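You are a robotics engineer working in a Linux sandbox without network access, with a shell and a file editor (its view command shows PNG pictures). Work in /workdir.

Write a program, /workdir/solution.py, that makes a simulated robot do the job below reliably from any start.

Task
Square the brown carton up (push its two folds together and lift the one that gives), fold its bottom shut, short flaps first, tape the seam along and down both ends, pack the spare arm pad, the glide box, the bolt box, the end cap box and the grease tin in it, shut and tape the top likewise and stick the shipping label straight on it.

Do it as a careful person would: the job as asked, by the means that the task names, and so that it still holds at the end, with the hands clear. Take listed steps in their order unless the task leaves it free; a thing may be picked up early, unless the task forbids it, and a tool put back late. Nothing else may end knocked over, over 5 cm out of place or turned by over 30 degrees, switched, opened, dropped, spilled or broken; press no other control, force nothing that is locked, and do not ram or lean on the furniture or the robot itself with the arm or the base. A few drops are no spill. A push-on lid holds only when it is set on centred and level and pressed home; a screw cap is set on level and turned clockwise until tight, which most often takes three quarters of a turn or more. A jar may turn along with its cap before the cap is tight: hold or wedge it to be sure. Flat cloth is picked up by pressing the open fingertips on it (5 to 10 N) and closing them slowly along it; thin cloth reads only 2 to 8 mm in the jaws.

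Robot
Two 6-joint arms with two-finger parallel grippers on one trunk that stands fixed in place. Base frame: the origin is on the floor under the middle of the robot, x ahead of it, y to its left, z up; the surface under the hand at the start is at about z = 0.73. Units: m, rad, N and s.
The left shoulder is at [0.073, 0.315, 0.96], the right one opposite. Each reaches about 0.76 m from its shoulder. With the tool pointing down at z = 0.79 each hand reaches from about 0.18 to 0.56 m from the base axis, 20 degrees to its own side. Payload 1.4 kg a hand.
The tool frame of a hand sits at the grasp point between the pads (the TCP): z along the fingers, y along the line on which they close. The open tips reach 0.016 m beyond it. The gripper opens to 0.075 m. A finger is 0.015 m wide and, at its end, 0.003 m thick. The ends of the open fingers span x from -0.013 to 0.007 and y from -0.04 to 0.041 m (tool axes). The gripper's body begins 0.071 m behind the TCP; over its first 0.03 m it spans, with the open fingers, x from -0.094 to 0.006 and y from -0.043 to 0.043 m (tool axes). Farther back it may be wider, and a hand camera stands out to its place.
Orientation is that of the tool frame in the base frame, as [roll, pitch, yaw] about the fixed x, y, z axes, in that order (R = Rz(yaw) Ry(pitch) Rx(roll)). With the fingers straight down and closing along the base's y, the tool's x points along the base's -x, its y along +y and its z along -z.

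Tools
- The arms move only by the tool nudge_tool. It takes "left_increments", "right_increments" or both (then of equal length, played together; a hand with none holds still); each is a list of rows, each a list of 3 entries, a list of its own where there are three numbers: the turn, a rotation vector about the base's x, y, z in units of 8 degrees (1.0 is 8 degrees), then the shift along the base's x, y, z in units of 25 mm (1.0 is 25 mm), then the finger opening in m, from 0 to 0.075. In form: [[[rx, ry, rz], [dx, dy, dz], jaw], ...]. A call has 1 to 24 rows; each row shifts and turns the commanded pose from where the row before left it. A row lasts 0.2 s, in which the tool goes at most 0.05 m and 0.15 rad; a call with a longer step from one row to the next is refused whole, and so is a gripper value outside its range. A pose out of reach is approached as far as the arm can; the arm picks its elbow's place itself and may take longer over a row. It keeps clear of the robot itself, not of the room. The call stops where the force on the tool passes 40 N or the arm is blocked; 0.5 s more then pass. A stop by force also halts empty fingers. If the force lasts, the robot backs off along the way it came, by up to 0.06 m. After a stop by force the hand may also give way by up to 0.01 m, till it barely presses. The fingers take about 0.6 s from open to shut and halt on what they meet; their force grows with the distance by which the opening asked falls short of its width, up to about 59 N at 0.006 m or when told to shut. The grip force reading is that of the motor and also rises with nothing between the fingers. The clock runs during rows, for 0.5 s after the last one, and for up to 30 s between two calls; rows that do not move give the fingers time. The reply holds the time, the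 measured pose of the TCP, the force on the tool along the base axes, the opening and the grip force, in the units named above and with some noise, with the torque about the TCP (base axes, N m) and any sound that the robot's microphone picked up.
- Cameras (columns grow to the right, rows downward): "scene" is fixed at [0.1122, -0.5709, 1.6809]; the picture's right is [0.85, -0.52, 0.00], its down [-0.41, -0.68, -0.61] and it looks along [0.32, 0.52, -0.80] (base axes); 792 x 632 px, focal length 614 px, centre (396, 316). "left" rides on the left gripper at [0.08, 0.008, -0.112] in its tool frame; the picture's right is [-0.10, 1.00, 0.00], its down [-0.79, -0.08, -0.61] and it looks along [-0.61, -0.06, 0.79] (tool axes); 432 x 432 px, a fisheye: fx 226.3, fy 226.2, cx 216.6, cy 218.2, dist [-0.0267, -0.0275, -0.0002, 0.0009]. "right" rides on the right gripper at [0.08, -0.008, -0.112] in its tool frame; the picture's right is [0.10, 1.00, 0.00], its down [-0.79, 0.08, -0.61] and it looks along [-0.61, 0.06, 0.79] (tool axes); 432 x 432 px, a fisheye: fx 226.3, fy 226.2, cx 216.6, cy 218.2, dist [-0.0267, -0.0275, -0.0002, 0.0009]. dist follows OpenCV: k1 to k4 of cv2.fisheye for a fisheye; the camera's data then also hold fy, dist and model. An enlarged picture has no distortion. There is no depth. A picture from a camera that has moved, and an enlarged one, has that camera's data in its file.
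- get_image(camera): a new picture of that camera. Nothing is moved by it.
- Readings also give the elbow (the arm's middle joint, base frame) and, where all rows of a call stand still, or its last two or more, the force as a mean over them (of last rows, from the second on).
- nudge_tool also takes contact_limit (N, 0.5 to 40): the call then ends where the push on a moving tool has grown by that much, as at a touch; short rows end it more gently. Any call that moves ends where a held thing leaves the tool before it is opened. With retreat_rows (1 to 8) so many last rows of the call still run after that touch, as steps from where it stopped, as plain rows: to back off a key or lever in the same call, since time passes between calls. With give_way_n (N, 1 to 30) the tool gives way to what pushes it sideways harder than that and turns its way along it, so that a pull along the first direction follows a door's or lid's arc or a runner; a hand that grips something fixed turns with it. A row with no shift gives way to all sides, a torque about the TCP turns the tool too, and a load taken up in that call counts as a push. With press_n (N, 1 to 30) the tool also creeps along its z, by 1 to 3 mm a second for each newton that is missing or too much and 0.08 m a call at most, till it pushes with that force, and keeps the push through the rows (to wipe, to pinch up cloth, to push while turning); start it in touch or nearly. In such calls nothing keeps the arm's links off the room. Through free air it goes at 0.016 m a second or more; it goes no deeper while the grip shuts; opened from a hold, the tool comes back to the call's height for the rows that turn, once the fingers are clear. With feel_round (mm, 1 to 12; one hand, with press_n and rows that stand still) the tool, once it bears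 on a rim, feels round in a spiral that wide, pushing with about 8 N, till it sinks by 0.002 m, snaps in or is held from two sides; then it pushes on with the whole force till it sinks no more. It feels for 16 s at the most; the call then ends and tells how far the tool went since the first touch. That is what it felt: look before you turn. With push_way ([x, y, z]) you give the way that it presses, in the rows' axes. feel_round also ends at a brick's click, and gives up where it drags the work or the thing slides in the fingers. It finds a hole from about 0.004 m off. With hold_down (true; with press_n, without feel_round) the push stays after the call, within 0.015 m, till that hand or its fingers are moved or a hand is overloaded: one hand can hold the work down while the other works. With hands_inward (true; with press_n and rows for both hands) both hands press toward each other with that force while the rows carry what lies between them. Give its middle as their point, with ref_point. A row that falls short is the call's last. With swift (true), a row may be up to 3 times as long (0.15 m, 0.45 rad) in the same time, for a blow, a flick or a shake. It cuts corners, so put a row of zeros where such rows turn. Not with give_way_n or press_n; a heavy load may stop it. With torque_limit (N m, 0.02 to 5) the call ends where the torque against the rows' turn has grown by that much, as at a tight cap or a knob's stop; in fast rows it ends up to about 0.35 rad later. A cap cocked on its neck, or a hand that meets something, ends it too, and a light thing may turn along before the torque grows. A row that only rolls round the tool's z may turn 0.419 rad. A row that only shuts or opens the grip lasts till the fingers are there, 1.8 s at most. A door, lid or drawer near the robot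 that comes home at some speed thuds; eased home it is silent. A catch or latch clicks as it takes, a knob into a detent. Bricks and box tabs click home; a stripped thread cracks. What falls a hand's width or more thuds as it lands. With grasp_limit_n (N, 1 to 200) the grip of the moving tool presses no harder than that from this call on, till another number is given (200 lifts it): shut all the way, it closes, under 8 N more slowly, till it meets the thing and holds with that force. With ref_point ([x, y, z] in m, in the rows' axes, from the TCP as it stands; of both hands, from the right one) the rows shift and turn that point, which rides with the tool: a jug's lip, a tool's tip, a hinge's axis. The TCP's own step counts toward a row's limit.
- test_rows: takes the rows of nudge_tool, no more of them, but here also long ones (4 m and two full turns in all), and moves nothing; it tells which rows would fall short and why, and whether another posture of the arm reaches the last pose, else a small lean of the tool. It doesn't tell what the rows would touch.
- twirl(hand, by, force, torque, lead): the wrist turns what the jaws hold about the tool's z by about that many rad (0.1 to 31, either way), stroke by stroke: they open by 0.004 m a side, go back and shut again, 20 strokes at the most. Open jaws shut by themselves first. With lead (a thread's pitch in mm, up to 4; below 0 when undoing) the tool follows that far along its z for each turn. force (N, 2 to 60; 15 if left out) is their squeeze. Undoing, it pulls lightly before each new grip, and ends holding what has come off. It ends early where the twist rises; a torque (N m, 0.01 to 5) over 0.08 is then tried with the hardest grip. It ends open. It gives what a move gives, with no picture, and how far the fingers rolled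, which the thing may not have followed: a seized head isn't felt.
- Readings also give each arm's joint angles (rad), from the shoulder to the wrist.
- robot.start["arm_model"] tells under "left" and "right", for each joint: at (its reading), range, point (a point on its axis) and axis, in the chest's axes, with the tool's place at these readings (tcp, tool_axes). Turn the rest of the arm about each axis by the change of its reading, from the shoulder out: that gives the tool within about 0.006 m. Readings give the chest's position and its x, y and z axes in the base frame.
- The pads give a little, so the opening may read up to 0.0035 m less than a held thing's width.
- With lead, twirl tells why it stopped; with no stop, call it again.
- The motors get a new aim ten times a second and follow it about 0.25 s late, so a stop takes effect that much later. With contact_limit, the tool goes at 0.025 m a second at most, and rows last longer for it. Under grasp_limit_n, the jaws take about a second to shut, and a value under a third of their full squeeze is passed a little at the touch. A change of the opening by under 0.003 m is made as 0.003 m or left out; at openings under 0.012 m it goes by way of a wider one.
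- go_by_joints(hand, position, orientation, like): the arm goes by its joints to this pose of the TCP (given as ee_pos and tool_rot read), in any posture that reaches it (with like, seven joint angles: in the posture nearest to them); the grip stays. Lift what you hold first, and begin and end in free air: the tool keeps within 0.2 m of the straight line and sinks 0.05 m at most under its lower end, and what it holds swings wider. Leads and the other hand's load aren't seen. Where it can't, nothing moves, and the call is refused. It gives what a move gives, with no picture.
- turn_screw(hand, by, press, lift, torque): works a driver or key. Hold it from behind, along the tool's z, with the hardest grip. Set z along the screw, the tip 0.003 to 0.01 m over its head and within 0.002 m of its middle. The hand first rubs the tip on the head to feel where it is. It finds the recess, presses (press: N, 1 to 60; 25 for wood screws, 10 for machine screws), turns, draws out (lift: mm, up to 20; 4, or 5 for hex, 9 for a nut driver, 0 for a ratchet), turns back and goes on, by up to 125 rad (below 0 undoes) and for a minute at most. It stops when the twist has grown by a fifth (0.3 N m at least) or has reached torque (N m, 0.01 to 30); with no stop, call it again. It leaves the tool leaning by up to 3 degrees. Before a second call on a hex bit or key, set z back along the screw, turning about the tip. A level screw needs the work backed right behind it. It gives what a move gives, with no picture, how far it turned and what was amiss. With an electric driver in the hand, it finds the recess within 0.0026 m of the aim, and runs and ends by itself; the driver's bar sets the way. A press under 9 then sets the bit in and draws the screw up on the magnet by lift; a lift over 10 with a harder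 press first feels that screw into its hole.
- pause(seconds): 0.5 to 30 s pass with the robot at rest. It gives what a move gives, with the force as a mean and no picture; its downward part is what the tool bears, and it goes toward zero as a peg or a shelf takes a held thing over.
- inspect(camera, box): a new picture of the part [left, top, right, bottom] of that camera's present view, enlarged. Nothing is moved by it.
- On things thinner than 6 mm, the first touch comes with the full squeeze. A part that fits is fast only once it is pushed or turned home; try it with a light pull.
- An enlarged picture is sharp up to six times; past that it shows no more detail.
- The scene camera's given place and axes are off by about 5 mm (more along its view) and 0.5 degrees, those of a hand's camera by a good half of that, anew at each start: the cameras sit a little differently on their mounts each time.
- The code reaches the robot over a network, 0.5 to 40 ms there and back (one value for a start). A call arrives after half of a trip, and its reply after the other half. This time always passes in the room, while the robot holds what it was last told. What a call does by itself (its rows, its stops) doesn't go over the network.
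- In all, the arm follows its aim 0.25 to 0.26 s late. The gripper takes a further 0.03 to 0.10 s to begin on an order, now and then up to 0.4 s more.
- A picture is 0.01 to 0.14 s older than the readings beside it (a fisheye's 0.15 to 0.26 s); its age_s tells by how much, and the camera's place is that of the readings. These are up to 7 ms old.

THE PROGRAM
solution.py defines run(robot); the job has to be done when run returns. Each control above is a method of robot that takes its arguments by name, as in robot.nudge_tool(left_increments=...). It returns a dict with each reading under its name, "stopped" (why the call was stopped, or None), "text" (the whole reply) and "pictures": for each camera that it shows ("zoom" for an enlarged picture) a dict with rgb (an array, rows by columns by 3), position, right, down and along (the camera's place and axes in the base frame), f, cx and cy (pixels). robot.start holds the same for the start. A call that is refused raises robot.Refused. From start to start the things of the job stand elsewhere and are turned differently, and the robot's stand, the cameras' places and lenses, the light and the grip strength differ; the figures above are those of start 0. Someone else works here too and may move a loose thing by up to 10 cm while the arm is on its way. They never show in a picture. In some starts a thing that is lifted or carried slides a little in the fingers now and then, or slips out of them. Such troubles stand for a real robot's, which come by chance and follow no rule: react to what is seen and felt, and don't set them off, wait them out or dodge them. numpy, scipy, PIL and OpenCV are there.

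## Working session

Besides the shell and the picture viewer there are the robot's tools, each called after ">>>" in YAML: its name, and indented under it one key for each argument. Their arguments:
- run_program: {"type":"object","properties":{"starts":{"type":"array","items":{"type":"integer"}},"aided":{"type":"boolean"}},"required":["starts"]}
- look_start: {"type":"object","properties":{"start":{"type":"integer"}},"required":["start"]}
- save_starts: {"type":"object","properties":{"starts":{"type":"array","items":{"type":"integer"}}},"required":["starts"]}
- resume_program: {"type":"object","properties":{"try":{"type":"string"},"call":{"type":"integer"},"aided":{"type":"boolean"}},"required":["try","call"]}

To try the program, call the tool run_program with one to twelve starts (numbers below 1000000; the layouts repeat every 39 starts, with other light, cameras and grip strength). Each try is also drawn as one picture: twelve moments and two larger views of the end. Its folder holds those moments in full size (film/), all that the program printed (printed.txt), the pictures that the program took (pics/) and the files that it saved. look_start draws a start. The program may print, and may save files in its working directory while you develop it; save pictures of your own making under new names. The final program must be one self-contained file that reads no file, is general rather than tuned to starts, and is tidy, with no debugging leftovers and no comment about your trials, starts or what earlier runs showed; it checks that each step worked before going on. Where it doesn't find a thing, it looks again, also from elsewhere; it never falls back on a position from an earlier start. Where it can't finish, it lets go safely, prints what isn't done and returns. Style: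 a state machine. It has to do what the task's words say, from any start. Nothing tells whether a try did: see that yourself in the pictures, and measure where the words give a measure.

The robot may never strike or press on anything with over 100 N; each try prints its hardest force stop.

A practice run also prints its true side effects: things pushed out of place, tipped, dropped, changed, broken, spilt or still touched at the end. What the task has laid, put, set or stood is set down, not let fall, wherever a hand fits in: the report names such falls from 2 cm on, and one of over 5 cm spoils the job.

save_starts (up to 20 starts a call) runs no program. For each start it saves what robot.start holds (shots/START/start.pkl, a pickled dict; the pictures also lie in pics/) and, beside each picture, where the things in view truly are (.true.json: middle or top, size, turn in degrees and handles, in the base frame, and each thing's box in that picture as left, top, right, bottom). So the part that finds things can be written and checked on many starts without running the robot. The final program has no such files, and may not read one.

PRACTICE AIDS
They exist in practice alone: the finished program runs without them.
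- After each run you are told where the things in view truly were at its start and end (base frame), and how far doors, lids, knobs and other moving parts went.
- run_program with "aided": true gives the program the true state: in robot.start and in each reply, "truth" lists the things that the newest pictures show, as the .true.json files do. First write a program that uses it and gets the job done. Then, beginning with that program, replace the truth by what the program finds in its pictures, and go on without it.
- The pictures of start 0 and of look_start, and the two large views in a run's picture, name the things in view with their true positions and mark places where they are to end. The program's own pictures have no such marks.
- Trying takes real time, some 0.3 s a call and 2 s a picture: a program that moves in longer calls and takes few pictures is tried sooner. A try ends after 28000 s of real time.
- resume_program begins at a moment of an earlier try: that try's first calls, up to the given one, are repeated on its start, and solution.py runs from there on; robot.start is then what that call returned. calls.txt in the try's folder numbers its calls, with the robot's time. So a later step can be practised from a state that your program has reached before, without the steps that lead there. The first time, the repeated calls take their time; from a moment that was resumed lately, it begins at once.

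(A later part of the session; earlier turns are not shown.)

```bash
cd /workdir; cat src/vision.py src/eyes.py
```

```text
# ---------------------------------------------------------------- seeing

# Each colour against the table's grey: log(red / green), log(blue / green), log(green), how far each may stray,
# and how much it counts when it is darker than that.
COLOURS = np.array([[0, 0, 0], [0.18, -0.265, -0.3], [0.11, -0.225, 0.0], [0.41, -0.66, -0.5], [0.9, -0.11, -0.85],
                    [-0.29, 0.3, -0.5], [-0.55, -0.45, -0.5], [0, 0.01, -0.95], [0, 0.02, 0.25]])
STRAY = np.array([[0.07, 0.08, 0.8], [0.06, 0.08, 0.6], [0.05, 0.07, 0.25], [0.14, 0.2, 0.6], [0.28, 0.14, 0.7],
                  [0.15, 0.15, 0.6], [0.25, 0.2, 0.6], [0.07, 0.08, 0.33], [0.05, 0.06, 0.22]])
SHADE = vec(1, 0.7, 0.6, 0.7, 0.7, 0.7, 0.7, 0.15, 0.7)


def cast(parts, origin, rays):
    """Distance, colour and face normal of what each ray meets first; the table lies behind everything."""
    distance = np.where(rays[:, 2] < -0.01, (TABLE - origin[2]) / np.minimum(rays[:, 2], -0.01), 9.0)
    colour, normal = np.full(len(rays), GREY), np.tile(Z, (len(rays), 1))
    for part in parts:
        R = part.pose[:3, :3]
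        o, d = (origin - part.pose[:3, 3]) @ R, rays @ R + 1e-12
        near, far = -o / d - part.half / np.abs(d), -o / d + part.half / np.abs(d)
        if part.disc:
            a, b = d[:, 0] ** 2 + d[:, 1] ** 2, d[:, :2] @ o[:2]
            root = b * b - a * (o[:2] @ o[:2] - part.half[0] ** 2)
            chord = np.where(root > 0, np.sqrt(np.abs(root)), -1.0)
            near[:, :2], far[:, :2] = ((-b - chord) / a)[:, None], ((-b + chord) / a)[:, None]
        t = near.max(1)
        hit = (t < far.min(1)) & (t > 0) & (t < distance)
        distance[hit], colour[hit], normal[hit] = t[hit], part.colour, R.T[near[hit].argmax(1)]
    return distance, colour, normal


def edge_points(part, spacing):
    """Points along a part's edges, and the edges' directions there, in the part's frame."""
    h, points, ways = part.half, [], []
    if part.disc:
        a = np.arange(0, 2 * np.pi, min(0.4, spacing / h[0]))
        for z in (-h[2], h[2]):
            points.append(np.column_stack([h[0] * np.cos(a), h[0] * np.sin(a), 0 * a + z]))
            ways.append(np.column_stack([-np.sin(a), np.cos(a), 0 * a]))
    for i in () if part.disc else np.nonzero(h > 0.004)[0]:
        n = max(2, int(2 * h[i] / spacing))
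        for s, t in ((1, 1), (1, -1), (-1, 1), (-1, -1)):
            points.append(np.roll(np.column_stack([(np.arange(n) + 0.5) * 2 / n - 1, [s] * n, [t] * n]), i, 1) * h)
            ways.append(np.tile(np.eye(3)[i], (n, 1)))
    return np.vstack(points), np.vstack(ways)


class View:
    """One picture: its camera, its colours, and where the robot hides the scene."""

    def __init__(self, picture, pose=None):
        told = frame(np.column_stack([picture[k] for k in ('right', 'down', 'along')]), picture['position'])
        self.pose = told if pose is None else pose
        self.focal = vec(picture['f'], picture.get('fy', picture['f']))
        self.centre = vec(picture['cx'], picture['cy'])
        self.bulge = picture['dist'] if picture.get('model') == 'fisheye' else None
        logs = np.log(cv2.GaussianBlur(picture['rgb'].astype(np.float32), (0, 0), 0.6) + 8)
        self.tints = np.dstack([logs[..., 0] - logs[..., 1], logs[..., 2] - logs[..., 1], logs[..., 1]])
        self.shares = []
        self.free = np.zeros(logs.shape[:2], np.uint8)
        self.free[2:-2, 2:-2] = 1
        if self.bulge is not None:
            v, u = np.indices(self.free.shape)
            self.free[np.hypot(u - self.centre[0], v - self.centre[1]) > 0.98 * self.focal[0]] = 0

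    def bent(self, angle):
        k, square = self.bulge, angle * angle
        return 1 + square * (k[0] + square * (k[1] + square * (k[2] + square * k[3])))

    def project(self, points, pose=None):
        pose = self.pose if pose is None else pose
        p = (np.atleast_2d(points) - pose[:3, 3]) @ pose[:3, :3]
        if self.bulge is None:
            return self.centre + self.focal * p[..., :2] / np.maximum(p[..., 2:], 1e-3)
        r = np.hypot(p[..., :1], p[..., 1:2]) + 1e-12
        angle = np.minimum(np.arctan2(r, p[..., 2:]), 1.4)
        return self.centre + self.focal * p[..., :2] * (angle * self.bent(angle) / r)

    def rays(self, pixels, pose=None):
        pose = self.pose if pose is None else pose
        p = (np.atleast_2d(pixels) - self.centre) / self.focal
        r = np.hypot(p[:, :1], p[:, 1:]) + 1e-12
        angle = np.arctan(r)
        for _ in range(0 if self.bulge is None else 6):
            angle = np.minimum(r / self.bent(angle), 1.4)
        return np.hstack([p / r * np.sin(angle), np.cos(angle)]) @ pose[:3, :3].T

    def hide(self, points):
        """Masks what lies behind a convex piece of the robot."""
        if ((points - self.pose[:3, 3]) @ self.pose[:3, 2]).min() > 0.005:
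            hull = cv2.convexHull(np.clip(self.project(points), -5000, 5000).astype(np.int32))
            cv2.fillConvexPoly(self.free, hull, 0)

    def hide_balls(self, balls, margin):
        ring = np.exp(1j * np.arange(10) * np.pi / 5)[:, None]
        for ball in balls:
            axes = tool(ball[:3], ball[:3] - self.pose[:3, 3], self.pose[:3, 0])
            self.hide(ball[:3] + (ball[3] + margin) * (ring.real * axes[:3, 0] + ring.imag * axes[:3, 1]))

    def sample(self, pixels, layer=None):
        """Colours at pixels given in a table of any shape, and whether the scene shows there."""
        layer = self.tints if layer is None else layer
        count = pixels.size // 2
        at = np.resize(pixels.astype(np.float32), (count // 1024 + 1, 1024, 2))
        values = cv2.remap(layer, at, None, cv2.INTER_LINEAR).reshape(-1, *layer.shape[2:])[:count]
        free = cv2.remap(self.free, at, None, cv2.INTER_NEAREST).ravel()[:count]
        return values.reshape(pixels.shape[:-1] + layer.shape[2:]), free.reshape(pixels.shape[:-1]) > 0

    def table_grey(self):
        """The commonest colour on the table's top."""
        spots = np.stack(np.meshgrid(np.arange(0.27, 0.75, 0.01), np.arange(-0.6, 0.6, 0.01), [TABLE]), -1)
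        tints, free = self.sample(self.project(spots.reshape(-1, 3)))
        tints = tints[free & (tints[:, 2] > 4.2)]
        mode = np.zeros(3)
        for width in (0.15, 0.1, 0.06, 0.04, 0.03, 0.03):
            weight = np.exp(-((tints - mode)[:, :2] ** 2).sum(1) / (2 * width ** 2)) + 1e-12
            mode = weight @ tints / weight.sum()
        return mode.astype(np.float32)

    def share(self, colour):
        """A picture of how clearly each pixel has this colour and no other."""
        if not self.shares:
            like = [likeness(self.tints, c).astype(np.float32) for c in range(len(COLOURS))]
            self.shares = [one * one / (sum(like) + 0.05) for one in like]
        return self.shares[colour]


def likeness(tints, colour):
    """How like a colour (or one colour for each row) these balanced tints are, from 0 to 1."""
    off = (tints - COLOURS[colour]) / STRAY[colour]
    off[..., 2] *= np.where(off[..., 2] < 0, SHADE[colour], 1)
    return np.exp(-(off ** 2).sum(-1) / 2)


def linear(tints):
    """Tints as amounts of light, which mix evenly across an edge; brightness counts less than hue."""
    return np.exp(tints[..., 2:]) * np.concatenate([np.exp(tints[..., :2]) - 1, 0 * tints[..., 2:] + 0.25], -1)


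class Outline:
    """The edges of some parts that show from a place, with the colours that belong on their two sides."""

    def __init__(self, origin, focal, parts, others, spacing):
        found = [edge_points(part, spacing) for part in parts]
        self.owner = np.concatenate([np.full(len(points), i) for i, (points, _) in enumerate(found)])
        self.local, ways = (np.vstack(column) for column in zip(*found))
        self.ways = np.einsum('nij,nj->ni', np.array([part.pose[:3, :3] for part in parts])[self.owner], ways)
        rays = self.points(parts) - origin
        distance = np.linalg.norm(rays, axis=1)
        rays /= distance[:, None]
        self.across = np.cross(rays, self.ways)
        self.across /= np.linalg.norm(self.across, axis=1)[:, None] + 1e-9
        fan = np.vstack([rays + pixels / focal * self.across for pixels in (0, -1.6, 1.6)])
        depth, colour, face = (a.reshape(3, -1, *a.shape[1:]) for a in cast(parts + others, origin, fan))
        self.sides = colour[1:].T
        crease = np.abs((face[1] * face[2]).sum(1)) < 0.9
        leap = np.abs(depth[1] - depth[2]) > 0.12 * distance
        self.keep((depth[0] > distance - 0.0015) & ((colour[1] != colour[2]) | crease | leap))

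    def keep(self, chosen):
        for name in ('owner', 'local', 'ways', 'across', 'sides'):
            setattr(self, name, getattr(self, name)[chosen])

    def points(self, parts):
        poses = np.array([part.pose for part in parts])[self.owner]
        return np.einsum('nij,nj->ni', poses[:, :3, :3], self.local) + poses[:, :3, 3]

    def lay_on(self, view, pose, parts):
        """Keeps what the picture can show, and gives its pixels and their normals."""
        self.keep(view.sample(view.project(self.points(parts), pose))[1])
        points = self.points(parts)
        pixels = view.project(points, pose)
        along = view.project(points + 0.002 * self.ways, pose) - pixels
        return pixels, along[:, ::-1] * [-1, 1] / (np.linalg.norm(along, axis=1)[:, None] + 1e-9)


def match(view, pixels, normals, sides, spread):
    """For each edge point: how far along its normal the picture has such an edge, and how sure that is."""
    reach = int(2.5 * spread) + 1
    steps = np.arange(-reach - 3, reach + 4.0)
    tints, free = view.sample(pixels[:, None] + steps[:, None] * normals[:, None])
    before, after = (tints[:, :-6] + tints[:, 1:-5]) / 2, (tints[:, 6:] + tints[:, 5:-1]) / 2
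    fits = likeness(before, sides[:, :1]) * likeness(after, sides[:, 1:])
    contrast = linear(COLOURS[sides[:, 1]]) - linear(COLOURS[sides[:, 0]])
    size, values = (contrast ** 2).sum(1)[:, None], linear(tints)
    slope = np.where(size > 0, ((values[:, 2:] - values[:, :-2]) @ contrast[:, :, None])[..., 0] / (size + 1e-9),
                     2.5 * np.abs(tints[:, 2:, 2] - tints[:, :-2, 2]))
    low, middle, high = slope[:, 1:-3], slope[:, 2:-2], slope[:, 3:-1]
    peak = (middle >= low) & (middle > high) & free[:, :-6] & free[:, 6:]
    offsets = steps[3:-3] + (high - low) / np.maximum(2 * (2 * middle - low - high), 1e-6) * peak
    score = peak * np.sqrt(fits) * np.clip(middle / 0.25, 0, 1) ** 2 * np.exp(-offsets ** 2 / (2 * spread ** 2))
    best = np.arange(len(score)), score.argmax(1)
    return offsets[best], score[best] / (score.sum(1) + 0.08)


def nudged(pose, x):
    """A pose shifted by x[:3] and turned by x[3:], both along its own axes."""
    return pose @ frame(rot(x[3:]), x[:3])


def fit(build, x, sigma, views, others=(), spreads=(6, 4, 3, 2, 1.5, 1.3), spacing=0.01, likely=None):
    """Moves the numbers x till the parts and cameras that build(x) gives agree with the pictures' edges.

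    Returns them, how unsure each still is, and the share of the outline that was met."""
    likely, x, sigma = (np.array(a, float) for a in (x if likely is None else likely, x, sigma))
    for spread in spreads:
        parts, poses = build(x)
        tried = [build(x + 1e-3 * step) for step in np.diag(sigma)]
        rows = []
        for i, view in enumerate(views):
            outline = Outline(poses[i][:3, 3], view.focal[0], parts, list(others), spacing)
            pixels, normals = outline.lay_on(view, poses[i], parts)
            slopes = [((view.project(outline.points(p), c[i]) - pixels) * normals).sum(1) * 1e3 for p, c in tried]
            rows.append(np.column_stack(slopes + list(match(view, pixels, normals, outline.sides, spread))))
        rows = np.vstack(rows)
        slopes, offset, sure = rows[:, :-2], rows[:, -2], rows[:, -1]
        step = np.zeros(len(x))
        for width in (2 * spread, spread, 0.6 * spread, 0.6 * spread):
            weight = sure / (1 + ((offset - slopes @ step) / width) ** 2) ** 2 / (1 + spread) ** 2
            firmness = (slopes.T * weight) @ slopes + np.eye(len(x))
            step = np.linalg.solve(firmness, slopes.T @ (weight * offset) - (x - likely) / sigma)
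        x = x + step * sigma
    met = (sure > 0.4) & (np.abs(offset - slopes @ step) < 1.5)
    return x, sigma * np.sqrt(np.diag(np.linalg.inv(firmness))), met.sum() / (len(met) + 5)


def colour_scores(parts, centre, views, moves, blur):
    """For each move (x, y, yaw about the centre): how well the moved parts lie over their colours, up to about 0.7."""
    total, count = np.zeros(len(moves)), 1e-9
    cos, sin = np.cos(moves[:, 2:]), np.sin(moves[:, 2:])
    spacing = max(np.linalg.norm(part.half) for part in parts) / 7
    for view in views:
        outline = Outline(view.pose[:3, 3], view.focal[0], parts, [], spacing)
        points = outline.points(parts) - centre
        pixels = blur * view.focal[0] / np.linalg.norm(centre - view.pose[:3, 3])
        for colour in {part.colour for part in parts}:
            inward = (outline.sides == colour) @ [-1, 1]
            chosen = inward != 0
            layer = cv2.GaussianBlur(view.share(colour), (0, 0), 0.6 * pixels)
            seen = []
            for way in (1, -1):
                p = points[chosen] + way * blur * inward[chosen, None] * outline.across[chosen]
                p = np.stack([cos * p[:, 0] - sin * p[:, 1] + moves[:, :1], sin * p[:, 0] + cos * p[:, 1] + moves[:, 1:2],
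                              0 * cos + p[:, 2]], -1)
                seen.append(view.sample(view.project(p + centre), layer))
            total += ((seen[0][0] - seen[1][0]) * (seen[0][1] & seen[1][1])).sum(1)
            count += chosen.sum()
    return total / count


def search(parts, centre, views, reach, swing):
    """The move on the table, within reach and swing, that lays the parts best over their colours, and its score."""
    size = max(np.linalg.norm((part.pose[:3, 3] - centre)[:2]) + np.linalg.norm(part.half[:2]) for part in parts)
    best, spans = np.zeros(3), vec(reach, reach, swing)
    for step in (0.015, 0.005):
        steps = vec(step, step, min(0.3, 1.3 * step / size))
        axes = [np.linspace(-span, span, 2 * int(np.ceil(span / s)) + 1) for span, s in zip(spans, steps)]
        moves = best + np.stack(np.meshgrid(*axes), -1).reshape(-1, 3)
        scores = colour_scores(parts, centre, views, moves, 0.003 + 0.5 * step)
        best, spans = moves[scores.argmax()], np.minimum(steps, spans)
    return best, scores.max()


# ---------------------------------------------------------------- knowing where things are

ITEMS = ('spare arm pad', 'glide box', 'bolt box', 'grease tin', 'end cap box')
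CAMERAS = ('scene',) + HANDS
STRAY_SIGMA = vec(0.007, 0.005, 0.004, 0.05, 0.02, 0.04, 0.003, 0.004, 0.002)
MOUNT_SIGMA = {'scene': vec(0.005, 0.005, 0.008, 0.009, 0.009, 0.009)}
MOUNT_SIGMA['left'] = MOUNT_SIGMA['right'] = vec(0.002, 0.002, 0.003, 0.005, 0.005, 0.005)
SHAKE_SIGMA = vec(0.0007, 0.0007, 0.0007, 0.004, 0.004, 0.004)
WRIST_LEVER = 0.21
FLAT = 2 * DEG
SPREADS = (12, 9, 6, 4, 3, 2, 1.5, 1.3)
WELL_MET, BARELY_MET = 0.45, 0.25

Held = namedtuple('Held', 'name pose balls weight')


class Eyes:
    """Keeps the places of the carton and the other things, and brings them up to date from pictures."""

    def __init__(self, robot, arms):
        self.robot, self.arms = robot, arms
        self.mount = {camera: np.zeros(6) for camera in CAMERAS}
        self.fitting = {hand: inv(read_pose(robot.start, hand)) @ View(robot.start['pictures'][hand]).pose for hand in HANDS}
        self.scene = View(robot.start['pictures']['scene'])
        self.grey, self.things, self.carton = {}, {}, None

    def camera_pose(self, view, stray, mount):
        if view.camera == 'scene':
            return nudged(view.pose_told, mount)
        return nudged(self.arms[view.camera].true_pose(view.angles, stray) @ self.fitting[view.camera], mount)

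    def look(self, *cameras):
        return [self.view_of(camera, self.robot.get_image(camera=camera)['pictures'][camera]) for camera in cameras]

    def overlook(self, point, radius):
        """The fixed camera's enlarged picture of what lies round a point."""
        size = vec(*self.scene.free.shape[::-1])
        half = np.minimum(radius * self.scene.focal / np.linalg.norm(point - self.scene.pose[:3, 3]), size / 2 - 1)
        middle = np.clip(self.scene.project(point)[0], half, size - half)
        corners = np.r_[middle - half, middle + half].astype(int).tolist()
        return [self.view_of('scene', self.robot.inspect(camera='scene', box=corners)['pictures']['zoom'])]

    def view_of(self, camera, picture):
        """A picture with its camera's true pose, its colours balanced and the arms masked."""
        view = View(picture)
        view.camera, view.pose_told, stray = camera, view.pose, None
        if camera in HANDS:
            view.angles, stray = inverse(camera, view.pose @ inv(self.fitting[camera]))[0], self.arms[camera].stray
        view.pose = self.camera_pose(view, stray, self.mount[camera])
        for hand in HANDS:
            angles, jaw = self.arms.read(hand), self.arms.opening(hand)
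            balls = self.arms[hand].balls(angles, jaw, False)
            view.hide_balls(balls[:ARM_BALLS - 3] if hand == camera else balls, 0.008)
            for hull in hand_hulls(jaw, 0.0025) if hand == camera else ():
                view.hide(apply(self.arms.pose(hand), hull))
        if camera not in self.grey:
            self.grey[camera] = view.table_grey()
        view.tints -= self.grey[camera]
        return view

    def parts(self, *but):
        """All that is known to be there, the held things too, but for those named."""
        poses = dict(self.things)
        poses.update({arm.held.name: self.arms.pose(arm.hand) @ arm.held.pose for arm in self.arms.arm.values() if arm.held})
        parts = [part for name, pose in poses.items() if name not in but for part in placed(pose, SHAPES[name])]
        return parts + (self.carton.parts() if self.carton and 'carton' not in but else [])

    @staticmethod
    def hunt(shape, guess, views, reach, swing):
        """The pose near a guess at which a shape lies best over its colours, and its score."""
        sectors, found = int(np.ceil(swing / 0.4)) or 1, []
        for yaw in np.linspace(-swing, swing, 2 * sectors + 1)[1::2]:
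            pose = slid(guess, (0, 0, yaw))
            move, score = search(placed(pose, shape), pose[:3, 3], views, reach, swing / sectors)
            found.append((slid(pose, move), score))
        return max(found, key=lambda pair: pair[1])

    def first_look(self, views):
        """Finds the carton and the boards roughly, each in the picture that shows it best."""
        flat = Carton(np.eye(4), LYING, FLAT, np.zeros(4))
        wanted = {'carton': (flat.parts(), level(0.45, 0.08, 0), 0.22, 0.8),
                  'order board': (SHAPES['order board'], level(0.52, 0.36, 0), 0.22, 0.6),
                  'packing board': (SHAPES['packing board'], level(0.52, -0.38, 0), 0.22, 0.6)}
        for name, (shape, guess, reach, swing) in wanted.items():
            found = [(self.hunt(shape, guess, [view], reach, swing), view.camera) for view in views]
            (pose, score), _ = max(found, key=lambda one: one[0][1] * (1.5 if one[1] == 'scene' else 1))
            if score < 0.15:
                raise Trouble(f"can't see the {name}")
            self.things[name] = pose
        self.carton = flat._replace(place=self.things.pop('carton'))

    def find_small_things(self, views):
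        """Finds what lies on the two boards."""
        order, packing = (raised(self.things[name], BOARD) for name in ('order board', 'packing board'))
        wanted = {name: (SHAPES[name], order, 0 if SHAPES[name][0].disc else np.pi / 2) for name in ITEMS}
        wanted['gun'] = (SHAPES['gun'], raised(packing, GUN_HEIGHT), 0.8)
        wanted['feeder'] = (SHAPES['feeder'] + placed(LABEL_ON_FEEDER, SHAPES['label']), packing, 0.8)
        for name, (shape, guess, swing) in wanted.items():
            self.things[name], score = self.hunt(shape, guess, views, 0.18, swing)
            if score < 0.05:
                raise Trouble(f"can't see the {name}")
        self.things['label'] = self.things['feeder'] @ LABEL_ON_FEEDER

    def calibrate(self, views, spreads):
        """Fits the strays of the arms, the mounts of the cameras and the places of all things to the pictures."""
        names, carton = list(self.things), self.carton.parts()

        def unpack(x):
            strays = dict(zip(HANDS, x[:18].reshape(2, 9) + np.outer(x[[3, 12]], WRIST_LEVER * np.eye(9)[6])))
            return strays, dict(zip(CAMERAS, x[18:36].reshape(3, 6))), x[36:].reshape(-1, 3)

        def build(x):
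            strays, mounts, moves = unpack(x)
            parts = placed(slid(self.carton.place, moves[0]) @ inv(self.carton.place), carton)
            for name, move in zip(names, moves[1:]):
                parts += placed(slid(self.things[name], move), SHAPES[name])
            return parts, [self.camera_pose(view, strays.get(view.camera), mounts[view.camera]) for view in views]

        strays = [self.arms[hand].stray - self.arms[hand].stray[3] * WRIST_LEVER * np.eye(9)[6] for hand in HANDS]
        x = np.concatenate(strays + [self.mount[camera] for camera in CAMERAS] + [np.zeros(3 + 3 * len(names))])
        sigma = np.concatenate([STRAY_SIGMA] * 2 + [MOUNT_SIGMA[c] for c in CAMERAS] + [(0.03, 0.03, 0.1)] * (1 + len(names)))
        x, _, met = fit(build, x, sigma, views, spreads=spreads, spacing=0.015, likely=0 * x)
        strays, self.mount, moves = unpack(x)
        self.carton = self.carton._replace(place=slid(self.carton.place, moves[0]))
        self.things = {name: slid(self.things[name], move) for name, move in zip(names, moves[1:])}
        for hand in HANDS:
            self.arms[hand].set_stray(strays[hand])
        for view in views:
            view.pose = self.camera_pose(view, strays.get(view.camera), self.mount[view.camera])
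        return met

    def fit_carton(self, guess, views, opening, flaps):
        """The carton near a guess that agrees best with the pictures; opening and flaps tell how unsure those are."""
        def carton(x):
            return Carton(slid(guess.place, x), guess.stance, guess.opening + x[3], guess.flaps + x[4:])

        sigma = np.r_[0.02, 0.02, 0.1, opening, np.ones(4) * flaps] + 1e-5
        x, _, met = fit(lambda x: (carton(x).parts(), [view.pose for view in views]), np.zeros(8), sigma, views,
                        self.parts('carton'), SPREADS)
        return carton(x), met

    def find_carton(self, views, guesses=None, opening=0.0, flaps=0.02):
        """Brings the carton up to date, looking farther round if it isn't where it was thought to be."""
        guesses = guesses or [self.carton]
        found = [self.fit_carton(guess, views, opening, flaps) for guess in guesses]
        if max(met for _, met in found) < WELL_MET:
            for guess in guesses:
                place, _ = self.hunt(placed(inv(guess.place), guess.parts()), guess.place, views, 0.13, 0.8)
                found.append(self.fit_carton(guess._replace(place=place), views, opening, flaps))
        carton, met = max(found, key=lambda pair: pair[1])
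        note('carton', met=[m for _, m in found], carton=carton, views=views)  # dev
        if met < BARELY_MET:
            raise Trouble("can't make out the carton")
        self.carton = carton
        return carton

    def adjust(self, shape, pose, sigma, views, *but):
        """The pose near a guess at which a shape agrees best with the pictures; sigma goes by the guess's own axes."""
        cameras = [view.pose for view in views]
        x, _, met = fit(lambda x: (placed(nudged(pose, x), shape), cameras), np.zeros(6), np.add(sigma, 1e-5), views,
                        self.parts(*but), SPREADS, 0.006)
        return nudged(pose, x), met

    def find(self, name, views):
        """Brings a thing's place up to date, looking farther round if it isn't where it was thought to be."""
        shape, guess, sigma = SHAPES[name], self.things[name], (0.015, 0.015, 0.002, 0, 0, 0.12)
        found = [self.adjust(shape, guess, sigma, views, name)]
        if found[0][1] < WELL_MET:
            guess, _ = self.hunt(shape, guess, views, 0.13, 0 if name == 'grease tin' else np.pi / 2)
            found.append(self.adjust(shape, guess, np.add(sigma, [0, 0, 0.006, 0, 0, 0]), views, name))
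        pose, met = max(found, key=lambda pair: pair[1])
        note('find', met=[m for _, m in found], thing=(name, pose), views=views)  # dev
        if met < BARELY_MET:
            raise Trouble(f"can't make out the {name}")
        self.things[name] = pose
        return pose

    def find_held(self, hand, views):
        """Brings up to date how a thing sits in the jaws: it may have slid or swivelled between them."""
        arm, tool_pose = self.arms[hand], self.arms.pose(hand)
        held = arm.held
        sigma = (0.006, 0.001, 0.006, 0.01, 0.1, 0.01)
        moved_tool, met = self.adjust(placed(held.pose, SHAPES[held.name]), tool_pose, sigma, views, held.name)
        note('held', met=met, thing=(held.name, moved_tool @ held.pose), views=views, moved=(inv(tool_pose) @ moved_tool)[:3, 3] * 1000, turned=rotvec((inv(tool_pose) @ moved_tool)[:3, :3]) / DEG)  # dev
        if met >= BARELY_MET:
            arm.held = held._replace(pose=inv(tool_pose) @ moved_tool @ held.pose)
```

```bash
cd /workdir; cat dev/build.py dev/spy.py dev/l dev/dd dev/sub.py; cat dev/lab.py; ls dev runs | head -150
```

```text
"""build.py final | build.py [stop=STATE] [resume=RUN:STATE] [NAME=python] [extra=file]"""
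import sys,glob,pickle,base64,os
R='/workdir/'; args=dict(a.split('=',1) for a in sys.argv[1:] if '=' in a)
src=''.join(open(R+'src/%s.py'%f).read() for f in('head','geometry','shapes','body','vision','arms','eyes','poses','job') if os.path.exists(R+'src/%s.py'%f))
if 'final' in sys.argv: src=''.join(l for l in src.splitlines(True) if not l.rstrip().endswith('# dev'))
else:
    src+=open(R+'dev/common.py').read()+open(R+'dev/spy.py').read()+'STOP=%r\nSTATE=None\n'%args.pop('stop',None)
    if 'resume' in args:
        run,name=args.pop('resume').split(':'); run=glob.glob(R+'runs/%s*'%run)[0]; st=pickle.load(open(run+'/marks.pkl','rb'))[name]
        src+='STATE=pickle.loads(base64.b64decode(%r))\n'%base64.b64encode(pickle.dumps(st)); print('resume',os.path.basename(run),'call',st['n'])
    if 'extra' in args: src+=open(args.pop('extra')).read()
    src+=''.join('%s=%s\n'%kv for kv in args.items())
compile(src,'solution.py','exec'); open(R+'solution.py','w').write(src)

# ---------------------------------------------------------------- dev only
import pickle, time, base64
np.set_printoptions(precision=1, suppress=True, linewidth=200)
class Spy:
    def __init__(s, robot):
        s.robot, s.start, s.Refused, s.n, s.truth, s.shots = robot, robot.start, robot.Refused, 0, {}, []
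        s.log = open('log.txt', 'w'); s.box = None; s.gauge = np.eye(4); s.marks = {}; s.clock = 0
        s.take(robot.start)
    def take(s, r):
        s.now = r.get('truth') or []
        for t in s.now: s.truth[t['name']] = t
        if s.now: s.box = truth_carton(s.now, s.box)
    def __getattr__(s, name):
        def call(**kw):
            s.n += 1; r = getattr(s.robot, name)(**kw); s.clock = r.get('clock', s.clock)
            if name in ('get_image', 'inspect'): s.take(r)
            odd = {k: v for k, v in r.items() if not (k.startswith(('left_', 'right_', 'chest')) or 'stops so far' in k or 'joints allow' in k or 'times; it' in k or k in ('text', 'clock', 'pictures', 'truth', 'taken', 'arm_model')) and v is not None}
            if odd and not QUIET(odd): log('   !', name, str(odd)[:170])
            return r
        return call
QUIET = lambda odd: False
def log(*a): print(SPY.n, *a, file=SPY.log, flush=True)
def fmt(v):
    if isinstance(v, float): return '%.2f' % v
    if isinstance(v, (list, tuple)): return '[' + ' '.join(map(fmt, v)) + ']'
    if isinstance(v, dict): return '{' + ' '.join(k[:1] + ':' + fmt(x) for k, x in v.items()) + '}'
    return ' '.join(str(v).split())
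def true_text():
    if not SPY.box: return ''
    K, th, fl = SPY.box; K = SPY.gauge @ K
    ends = ['/'.join('%.0f' % fl[w, e] if (w, e) in fl else '?' for w in WALLS) for e in (-1, 1)]
    return 'T[%.3f %.3f %.3f] a[%.2f %.2f %.2f] b%.0f tilt %.0f open %.1f bot %s top %s' % (*K[:3, 3], *K[:3, 0], np.arctan2(-K[0, 1], K[1, 1]) / DEG, np.arcsin(K[2, 1]) / DEG, th / DEG, *ends)
def state_of():
    j = SPY.job; plain = lambda o: {k: v for k, v in o.__dict__.items() if k not in ('robot', 'arms', 'eyes', 'arm', 'scene', 'reply', 'held', 'carton')}
    return dict(job=plain(j), eyes=plain(j.eyes), arms={h: plain(j.arms[h]) for h in HANDS}, held={h: j.arms[h].held and tuple(j.arms[h].held) for h in HANDS},
                carton=j.eyes.carton and tuple(j.eyes.carton), n=SPY.n, gauge=SPY.gauge, box=SPY.box, truth=SPY.truth, reply={k: v for k, v in j.arms.reply.items() if k not in ('pictures', 'text', 'truth')})
def restore(j, st):
    j.__dict__.update(st['job']); j.eyes.__dict__.update(st['eyes']); j.eyes.carton = st['carton'] and Carton(*st['carton'])
    for h in HANDS: j.arms[h].__dict__.update(st['arms'][h]); j.arms[h].held = st['held'][h] and Held(*st['held'][h])
def note(tag, views=None, carton=None, thing=None, **kw):
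    text = ' '.join(k + ' ' + fmt(v) for k, v in kw.items())
    if tag == 'survey' and SPY.box:
        E = SPY.job.eyes; SPY.gauge = E.carton.middle() @ inv(SPY.box[0]); SPY.gauge = slid(np.eye(4), (*SPY.gauge[:2, 3], heading(SPY.gauge)))
        text += ' gauge ' + off(E.carton.middle(), SPY.box[0]); P = _true_poses(SPY.truth.values())
        text += ''.join(' | %s %.0f %.0f %.0f' % (n[:5], *((E.things[n] - SPY.gauge @ P[n])[:2, 3] * 1000), 0 if 'tin' in n else ((heading(E.things[n]) - heading(SPY.gauge @ P[n])) / DEG + 90) % 180 - 90) for n in P)
    if carton:
        M = carton.middle(); text += ' at %.3f %.3f %.0f open %.0f flaps %s' % (*carton.place[:2, 3], heading(carton.place) / DEG, carton.opening / DEG, '/'.join('%.0f' % a for a in carton.flaps / DEG))
        if SPY.box:
            K = SPY.gauge @ SPY.box[0]; text += ' err %s %.1f ' % (fmt((M - K)[:3, 3] * 1000), ((np.arctan2(M[1, 1], M[0, 1]) - np.arctan2(K[1, 1], K[0, 1])) / DEG + 90) % 180 - 90) + true_text()[true_text().index('tilt'):]
    if thing:
        name, pose = thing; P = _true_poses(SPY.truth.values()); text += ' ' + name + ' at %.3f %.3f %.3f %.0f' % (*pose[:3, 3], heading(pose) / DEG) + (' err ' + fmt(off(pose, SPY.gauge @ P[name])) if name in P else '')
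    log(tag, text)
    if views:
        pickle.dump(dict(state=state_of(), found=carton and tuple(carton), thing=thing, views=[(v.camera, v.call, v.meta, v.reply) for v in views]), open('n%04d_%s.pkl' % (SPY.n, tag.replace(' ', '_')), 'wb'))
def say(tag, *hands):
    A = SPY.job.arms
    for h in hands or HANDS:
        T, C = A.pose(h), A[h].goal
        log('  ', tag, h[0], 'dp', fmt(((T - C)[:3, 3] * 1000).round().astype(int)), 'F', fmt(A.force(h)), 'jaw %.1f' % (1000 * A.opening(h)))
def peek(tag, radius=0.27):
    E = SPY.job.eyes
    if not SPY.box: log('  ', tag); return 0
    E.overlook(SPY.box[0][:3, 3], radius); log('  ', tag, true_text(), 'F', *[fmt(SPY.job.arms.force(h).round().astype(int)) for h in HANDS]); return SPY.box[1] / DEG
def mark(state):
    SPY.marks[state] = pickle.loads(pickle.dumps(dict(state_of(), state=state))); pickle.dump(SPY.marks, open('marks.pkl', 'wb')); log('== %s t=%.0f' % (state, SPY.clock))
    return None if state == STOP else state
_view_of = Eyes.view_of
def view_of(self, camera, picture):
    v = _view_of(self, camera, picture); v.call = SPY.n; v.meta = {k: x for k, x in picture.items() if k != 'rgb'}
    v.reply = {k: x for k, x in self.arms.reply.items() if k.startswith(('left_', 'right_'))}; return v
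Eyes.view_of = view_of
def spy(job, state):
    global SPY
    SPY = Spy(job.arms.robot); SPY.job = job; job.arms.robot = job.eyes.robot = SPY
    if STATE:
        restore(job, STATE); SPY.n, SPY.gauge, SPY.box, state = STATE['n'], STATE['gauge'], STATE['box'], STATE['state']; SPY.truth = dict(STATE['truth'], **SPY.truth)
    return job, state
#!/bin/bash
# [R=run] l start-regex [width] [grep]: logs of the last run
for r in $(ls -d /workdir/runs/* | grep "/${R:-$(ls /workdir/runs | tail -1 | cut -c1-3)}" | grep -E "start(${1:-.*})$"); do echo "## $(basename $r)"; grep -E "${3:-.}" $r/log.txt | cut -c1-${2:-200}; done
#!/bin/bash
export OMP_NUM_THREADS=1 OPENBLAS_NUM_THREADS=1; cd /workdir
echo ${@:-0 1 2 3 4 5 6 7 8 9 10 11 12 13 14 15 16 17 18 19} | tr ' ' '\n' | xargs -P2 -I{} sh -c 'python3 dev/dry.py {} > /tmp/dry_{}.txt 2>&1'
for n in ${@:-0 1 2 3 4 5 6 7 8 9 10 11 12 13 14 15 16 17 18 19}; do grep -v calls /tmp/dry_$n.txt | uniq; done
def sub(f,a,b):
    f='/workdir/'+(f if '/' in f else 'src/'+f+'.py'); s=open(f).read(); assert s.count(a)==1,(f,a,s.count(a)); open(f,'w').write(s.replace(a,b))
def cut(f,a,b,new=''):
    f='/workdir/'+(f if '/' in f else 'src/'+f+'.py'); s=open(f).read(); assert s.count(a)==1,(f,a,s.count(a)); i=s.index(a); k=s.index(b,i) if b else len(s); open(f,'w').write(s[:i]+new+s[k:])
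import sys,os,glob,pickle,json,time
MODULES=('geometry','shapes','body','vision','arms','eyes','poses','job')
for f in MODULES:
    if os.path.exists('/workdir/src/%s.py'%f): exec(compile(open('/workdir/src/%s.py'%f).read(),'/workdir/src/%s.py'%f,'exec'))
exec(open('/workdir/dev/common.py').read())
def load(f):
    d=pickle.load(open(f,'rb')); d['cam']['rgb']=cv2.imread(f[:-4]+'.png')[:,:,::-1]; return d
def sheet(ims,cols,f='/workdir/view/m.png',scale=1):
    h=max(i.shape[0] for i in ims); w=max(i.shape[1] for i in ims); rows=-(-len(ims)//cols); M=np.zeros((rows*h,cols*w,3),np.uint8)
    for n,i in enumerate(ims): M[n//cols*h:n//cols*h+i.shape[0],n%cols*w:n%cols*w+i.shape[1]]=i
    cv2.imwrite(f,cv2.resize(M,None,fx=scale,fy=scale,interpolation=cv2.INTER_AREA))
def which(d):
    if d['cam'].get('model')!='fisheye': return 'scene'
    return min(HANDS,key=lambda h:np.linalg.norm(vec(*d['cam']['position'])-apply(read_pose(d['last'],h),[0.08,0,-0.112])))
def start_of(n): return pickle.load(open('/workdir/shots/%s/start.pkl'%n,'rb'))
class Fake:
    class Refused(Exception): pass
    def __init__(s,n): s.start=start_of(n)
def note(*a,**k): pass
def peek(*a): return 0
say=note
dev:
body.py
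build.py
cams.pkl
carton.py
common.py
d1.py
dd
dry.py
e1.py
e10.py
e11.py
e12.py
e13.py
e14.py
e15.py
e16.py
e17.py
e2.py
e3.py
e4.py
e5.py
e6.py
e7.py
e8.py
e9.py
eye0.py
f1.py
fit1.py
fit2.py
gun.py
job0.py
job1.py
job2.py
kin.py
l
lab.py
layouts.py
map.py
mk.py
montage.py
ov.py
q.py
rig0.py
s1.py
s2.py
s3.py
s4.py
s5.py
scan1.py
scan10.py
scan11.py
scan2.py
scan3.py
scan4.py
scan5.py
scan6.py
scan7.py
scan8.py
scan9.py
spy.py
sub.py
t1.py
t10.py
t11.py
t12.py
t2.py
t3.py
t4.py
t5.py
t6.py
t7.py
t8.py
t9.py
truth.py
v
x_probe.py
x_probe2.py

runs:
002_start1
003_start1
004_start5
005_start5
006_start5
007_start4
008_start4
009_start1
010_start1
011_start1
012_start4
013_start4
014_start4
015_start4
016_start5
017_start5
018_start5
019_start5
020_start5
021_start5
022_start4
023_start5
024_start5
025_start5
026_start12
026_start17
026_start6
027_start6
028_start6
029_start12
029_start17
030_start5
031_start5
032_start5
033_start5
034_start5
035_start5
036_start5
037_start5
038_start5
039_start5
040_start5
041_start5
042_start5
043_start5
044_start5
045_start5
046_start5
047_start5
048_start5
049_start5
050_start5
051_start5
052_start5
053_start5
054_start5
055_start5
056_start0
057_start5
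058_start5
059_start5
060_start5
061_start0
061_start10
061_start15
061_start2
061_start6
062_start15
062_start16
062_start17
```

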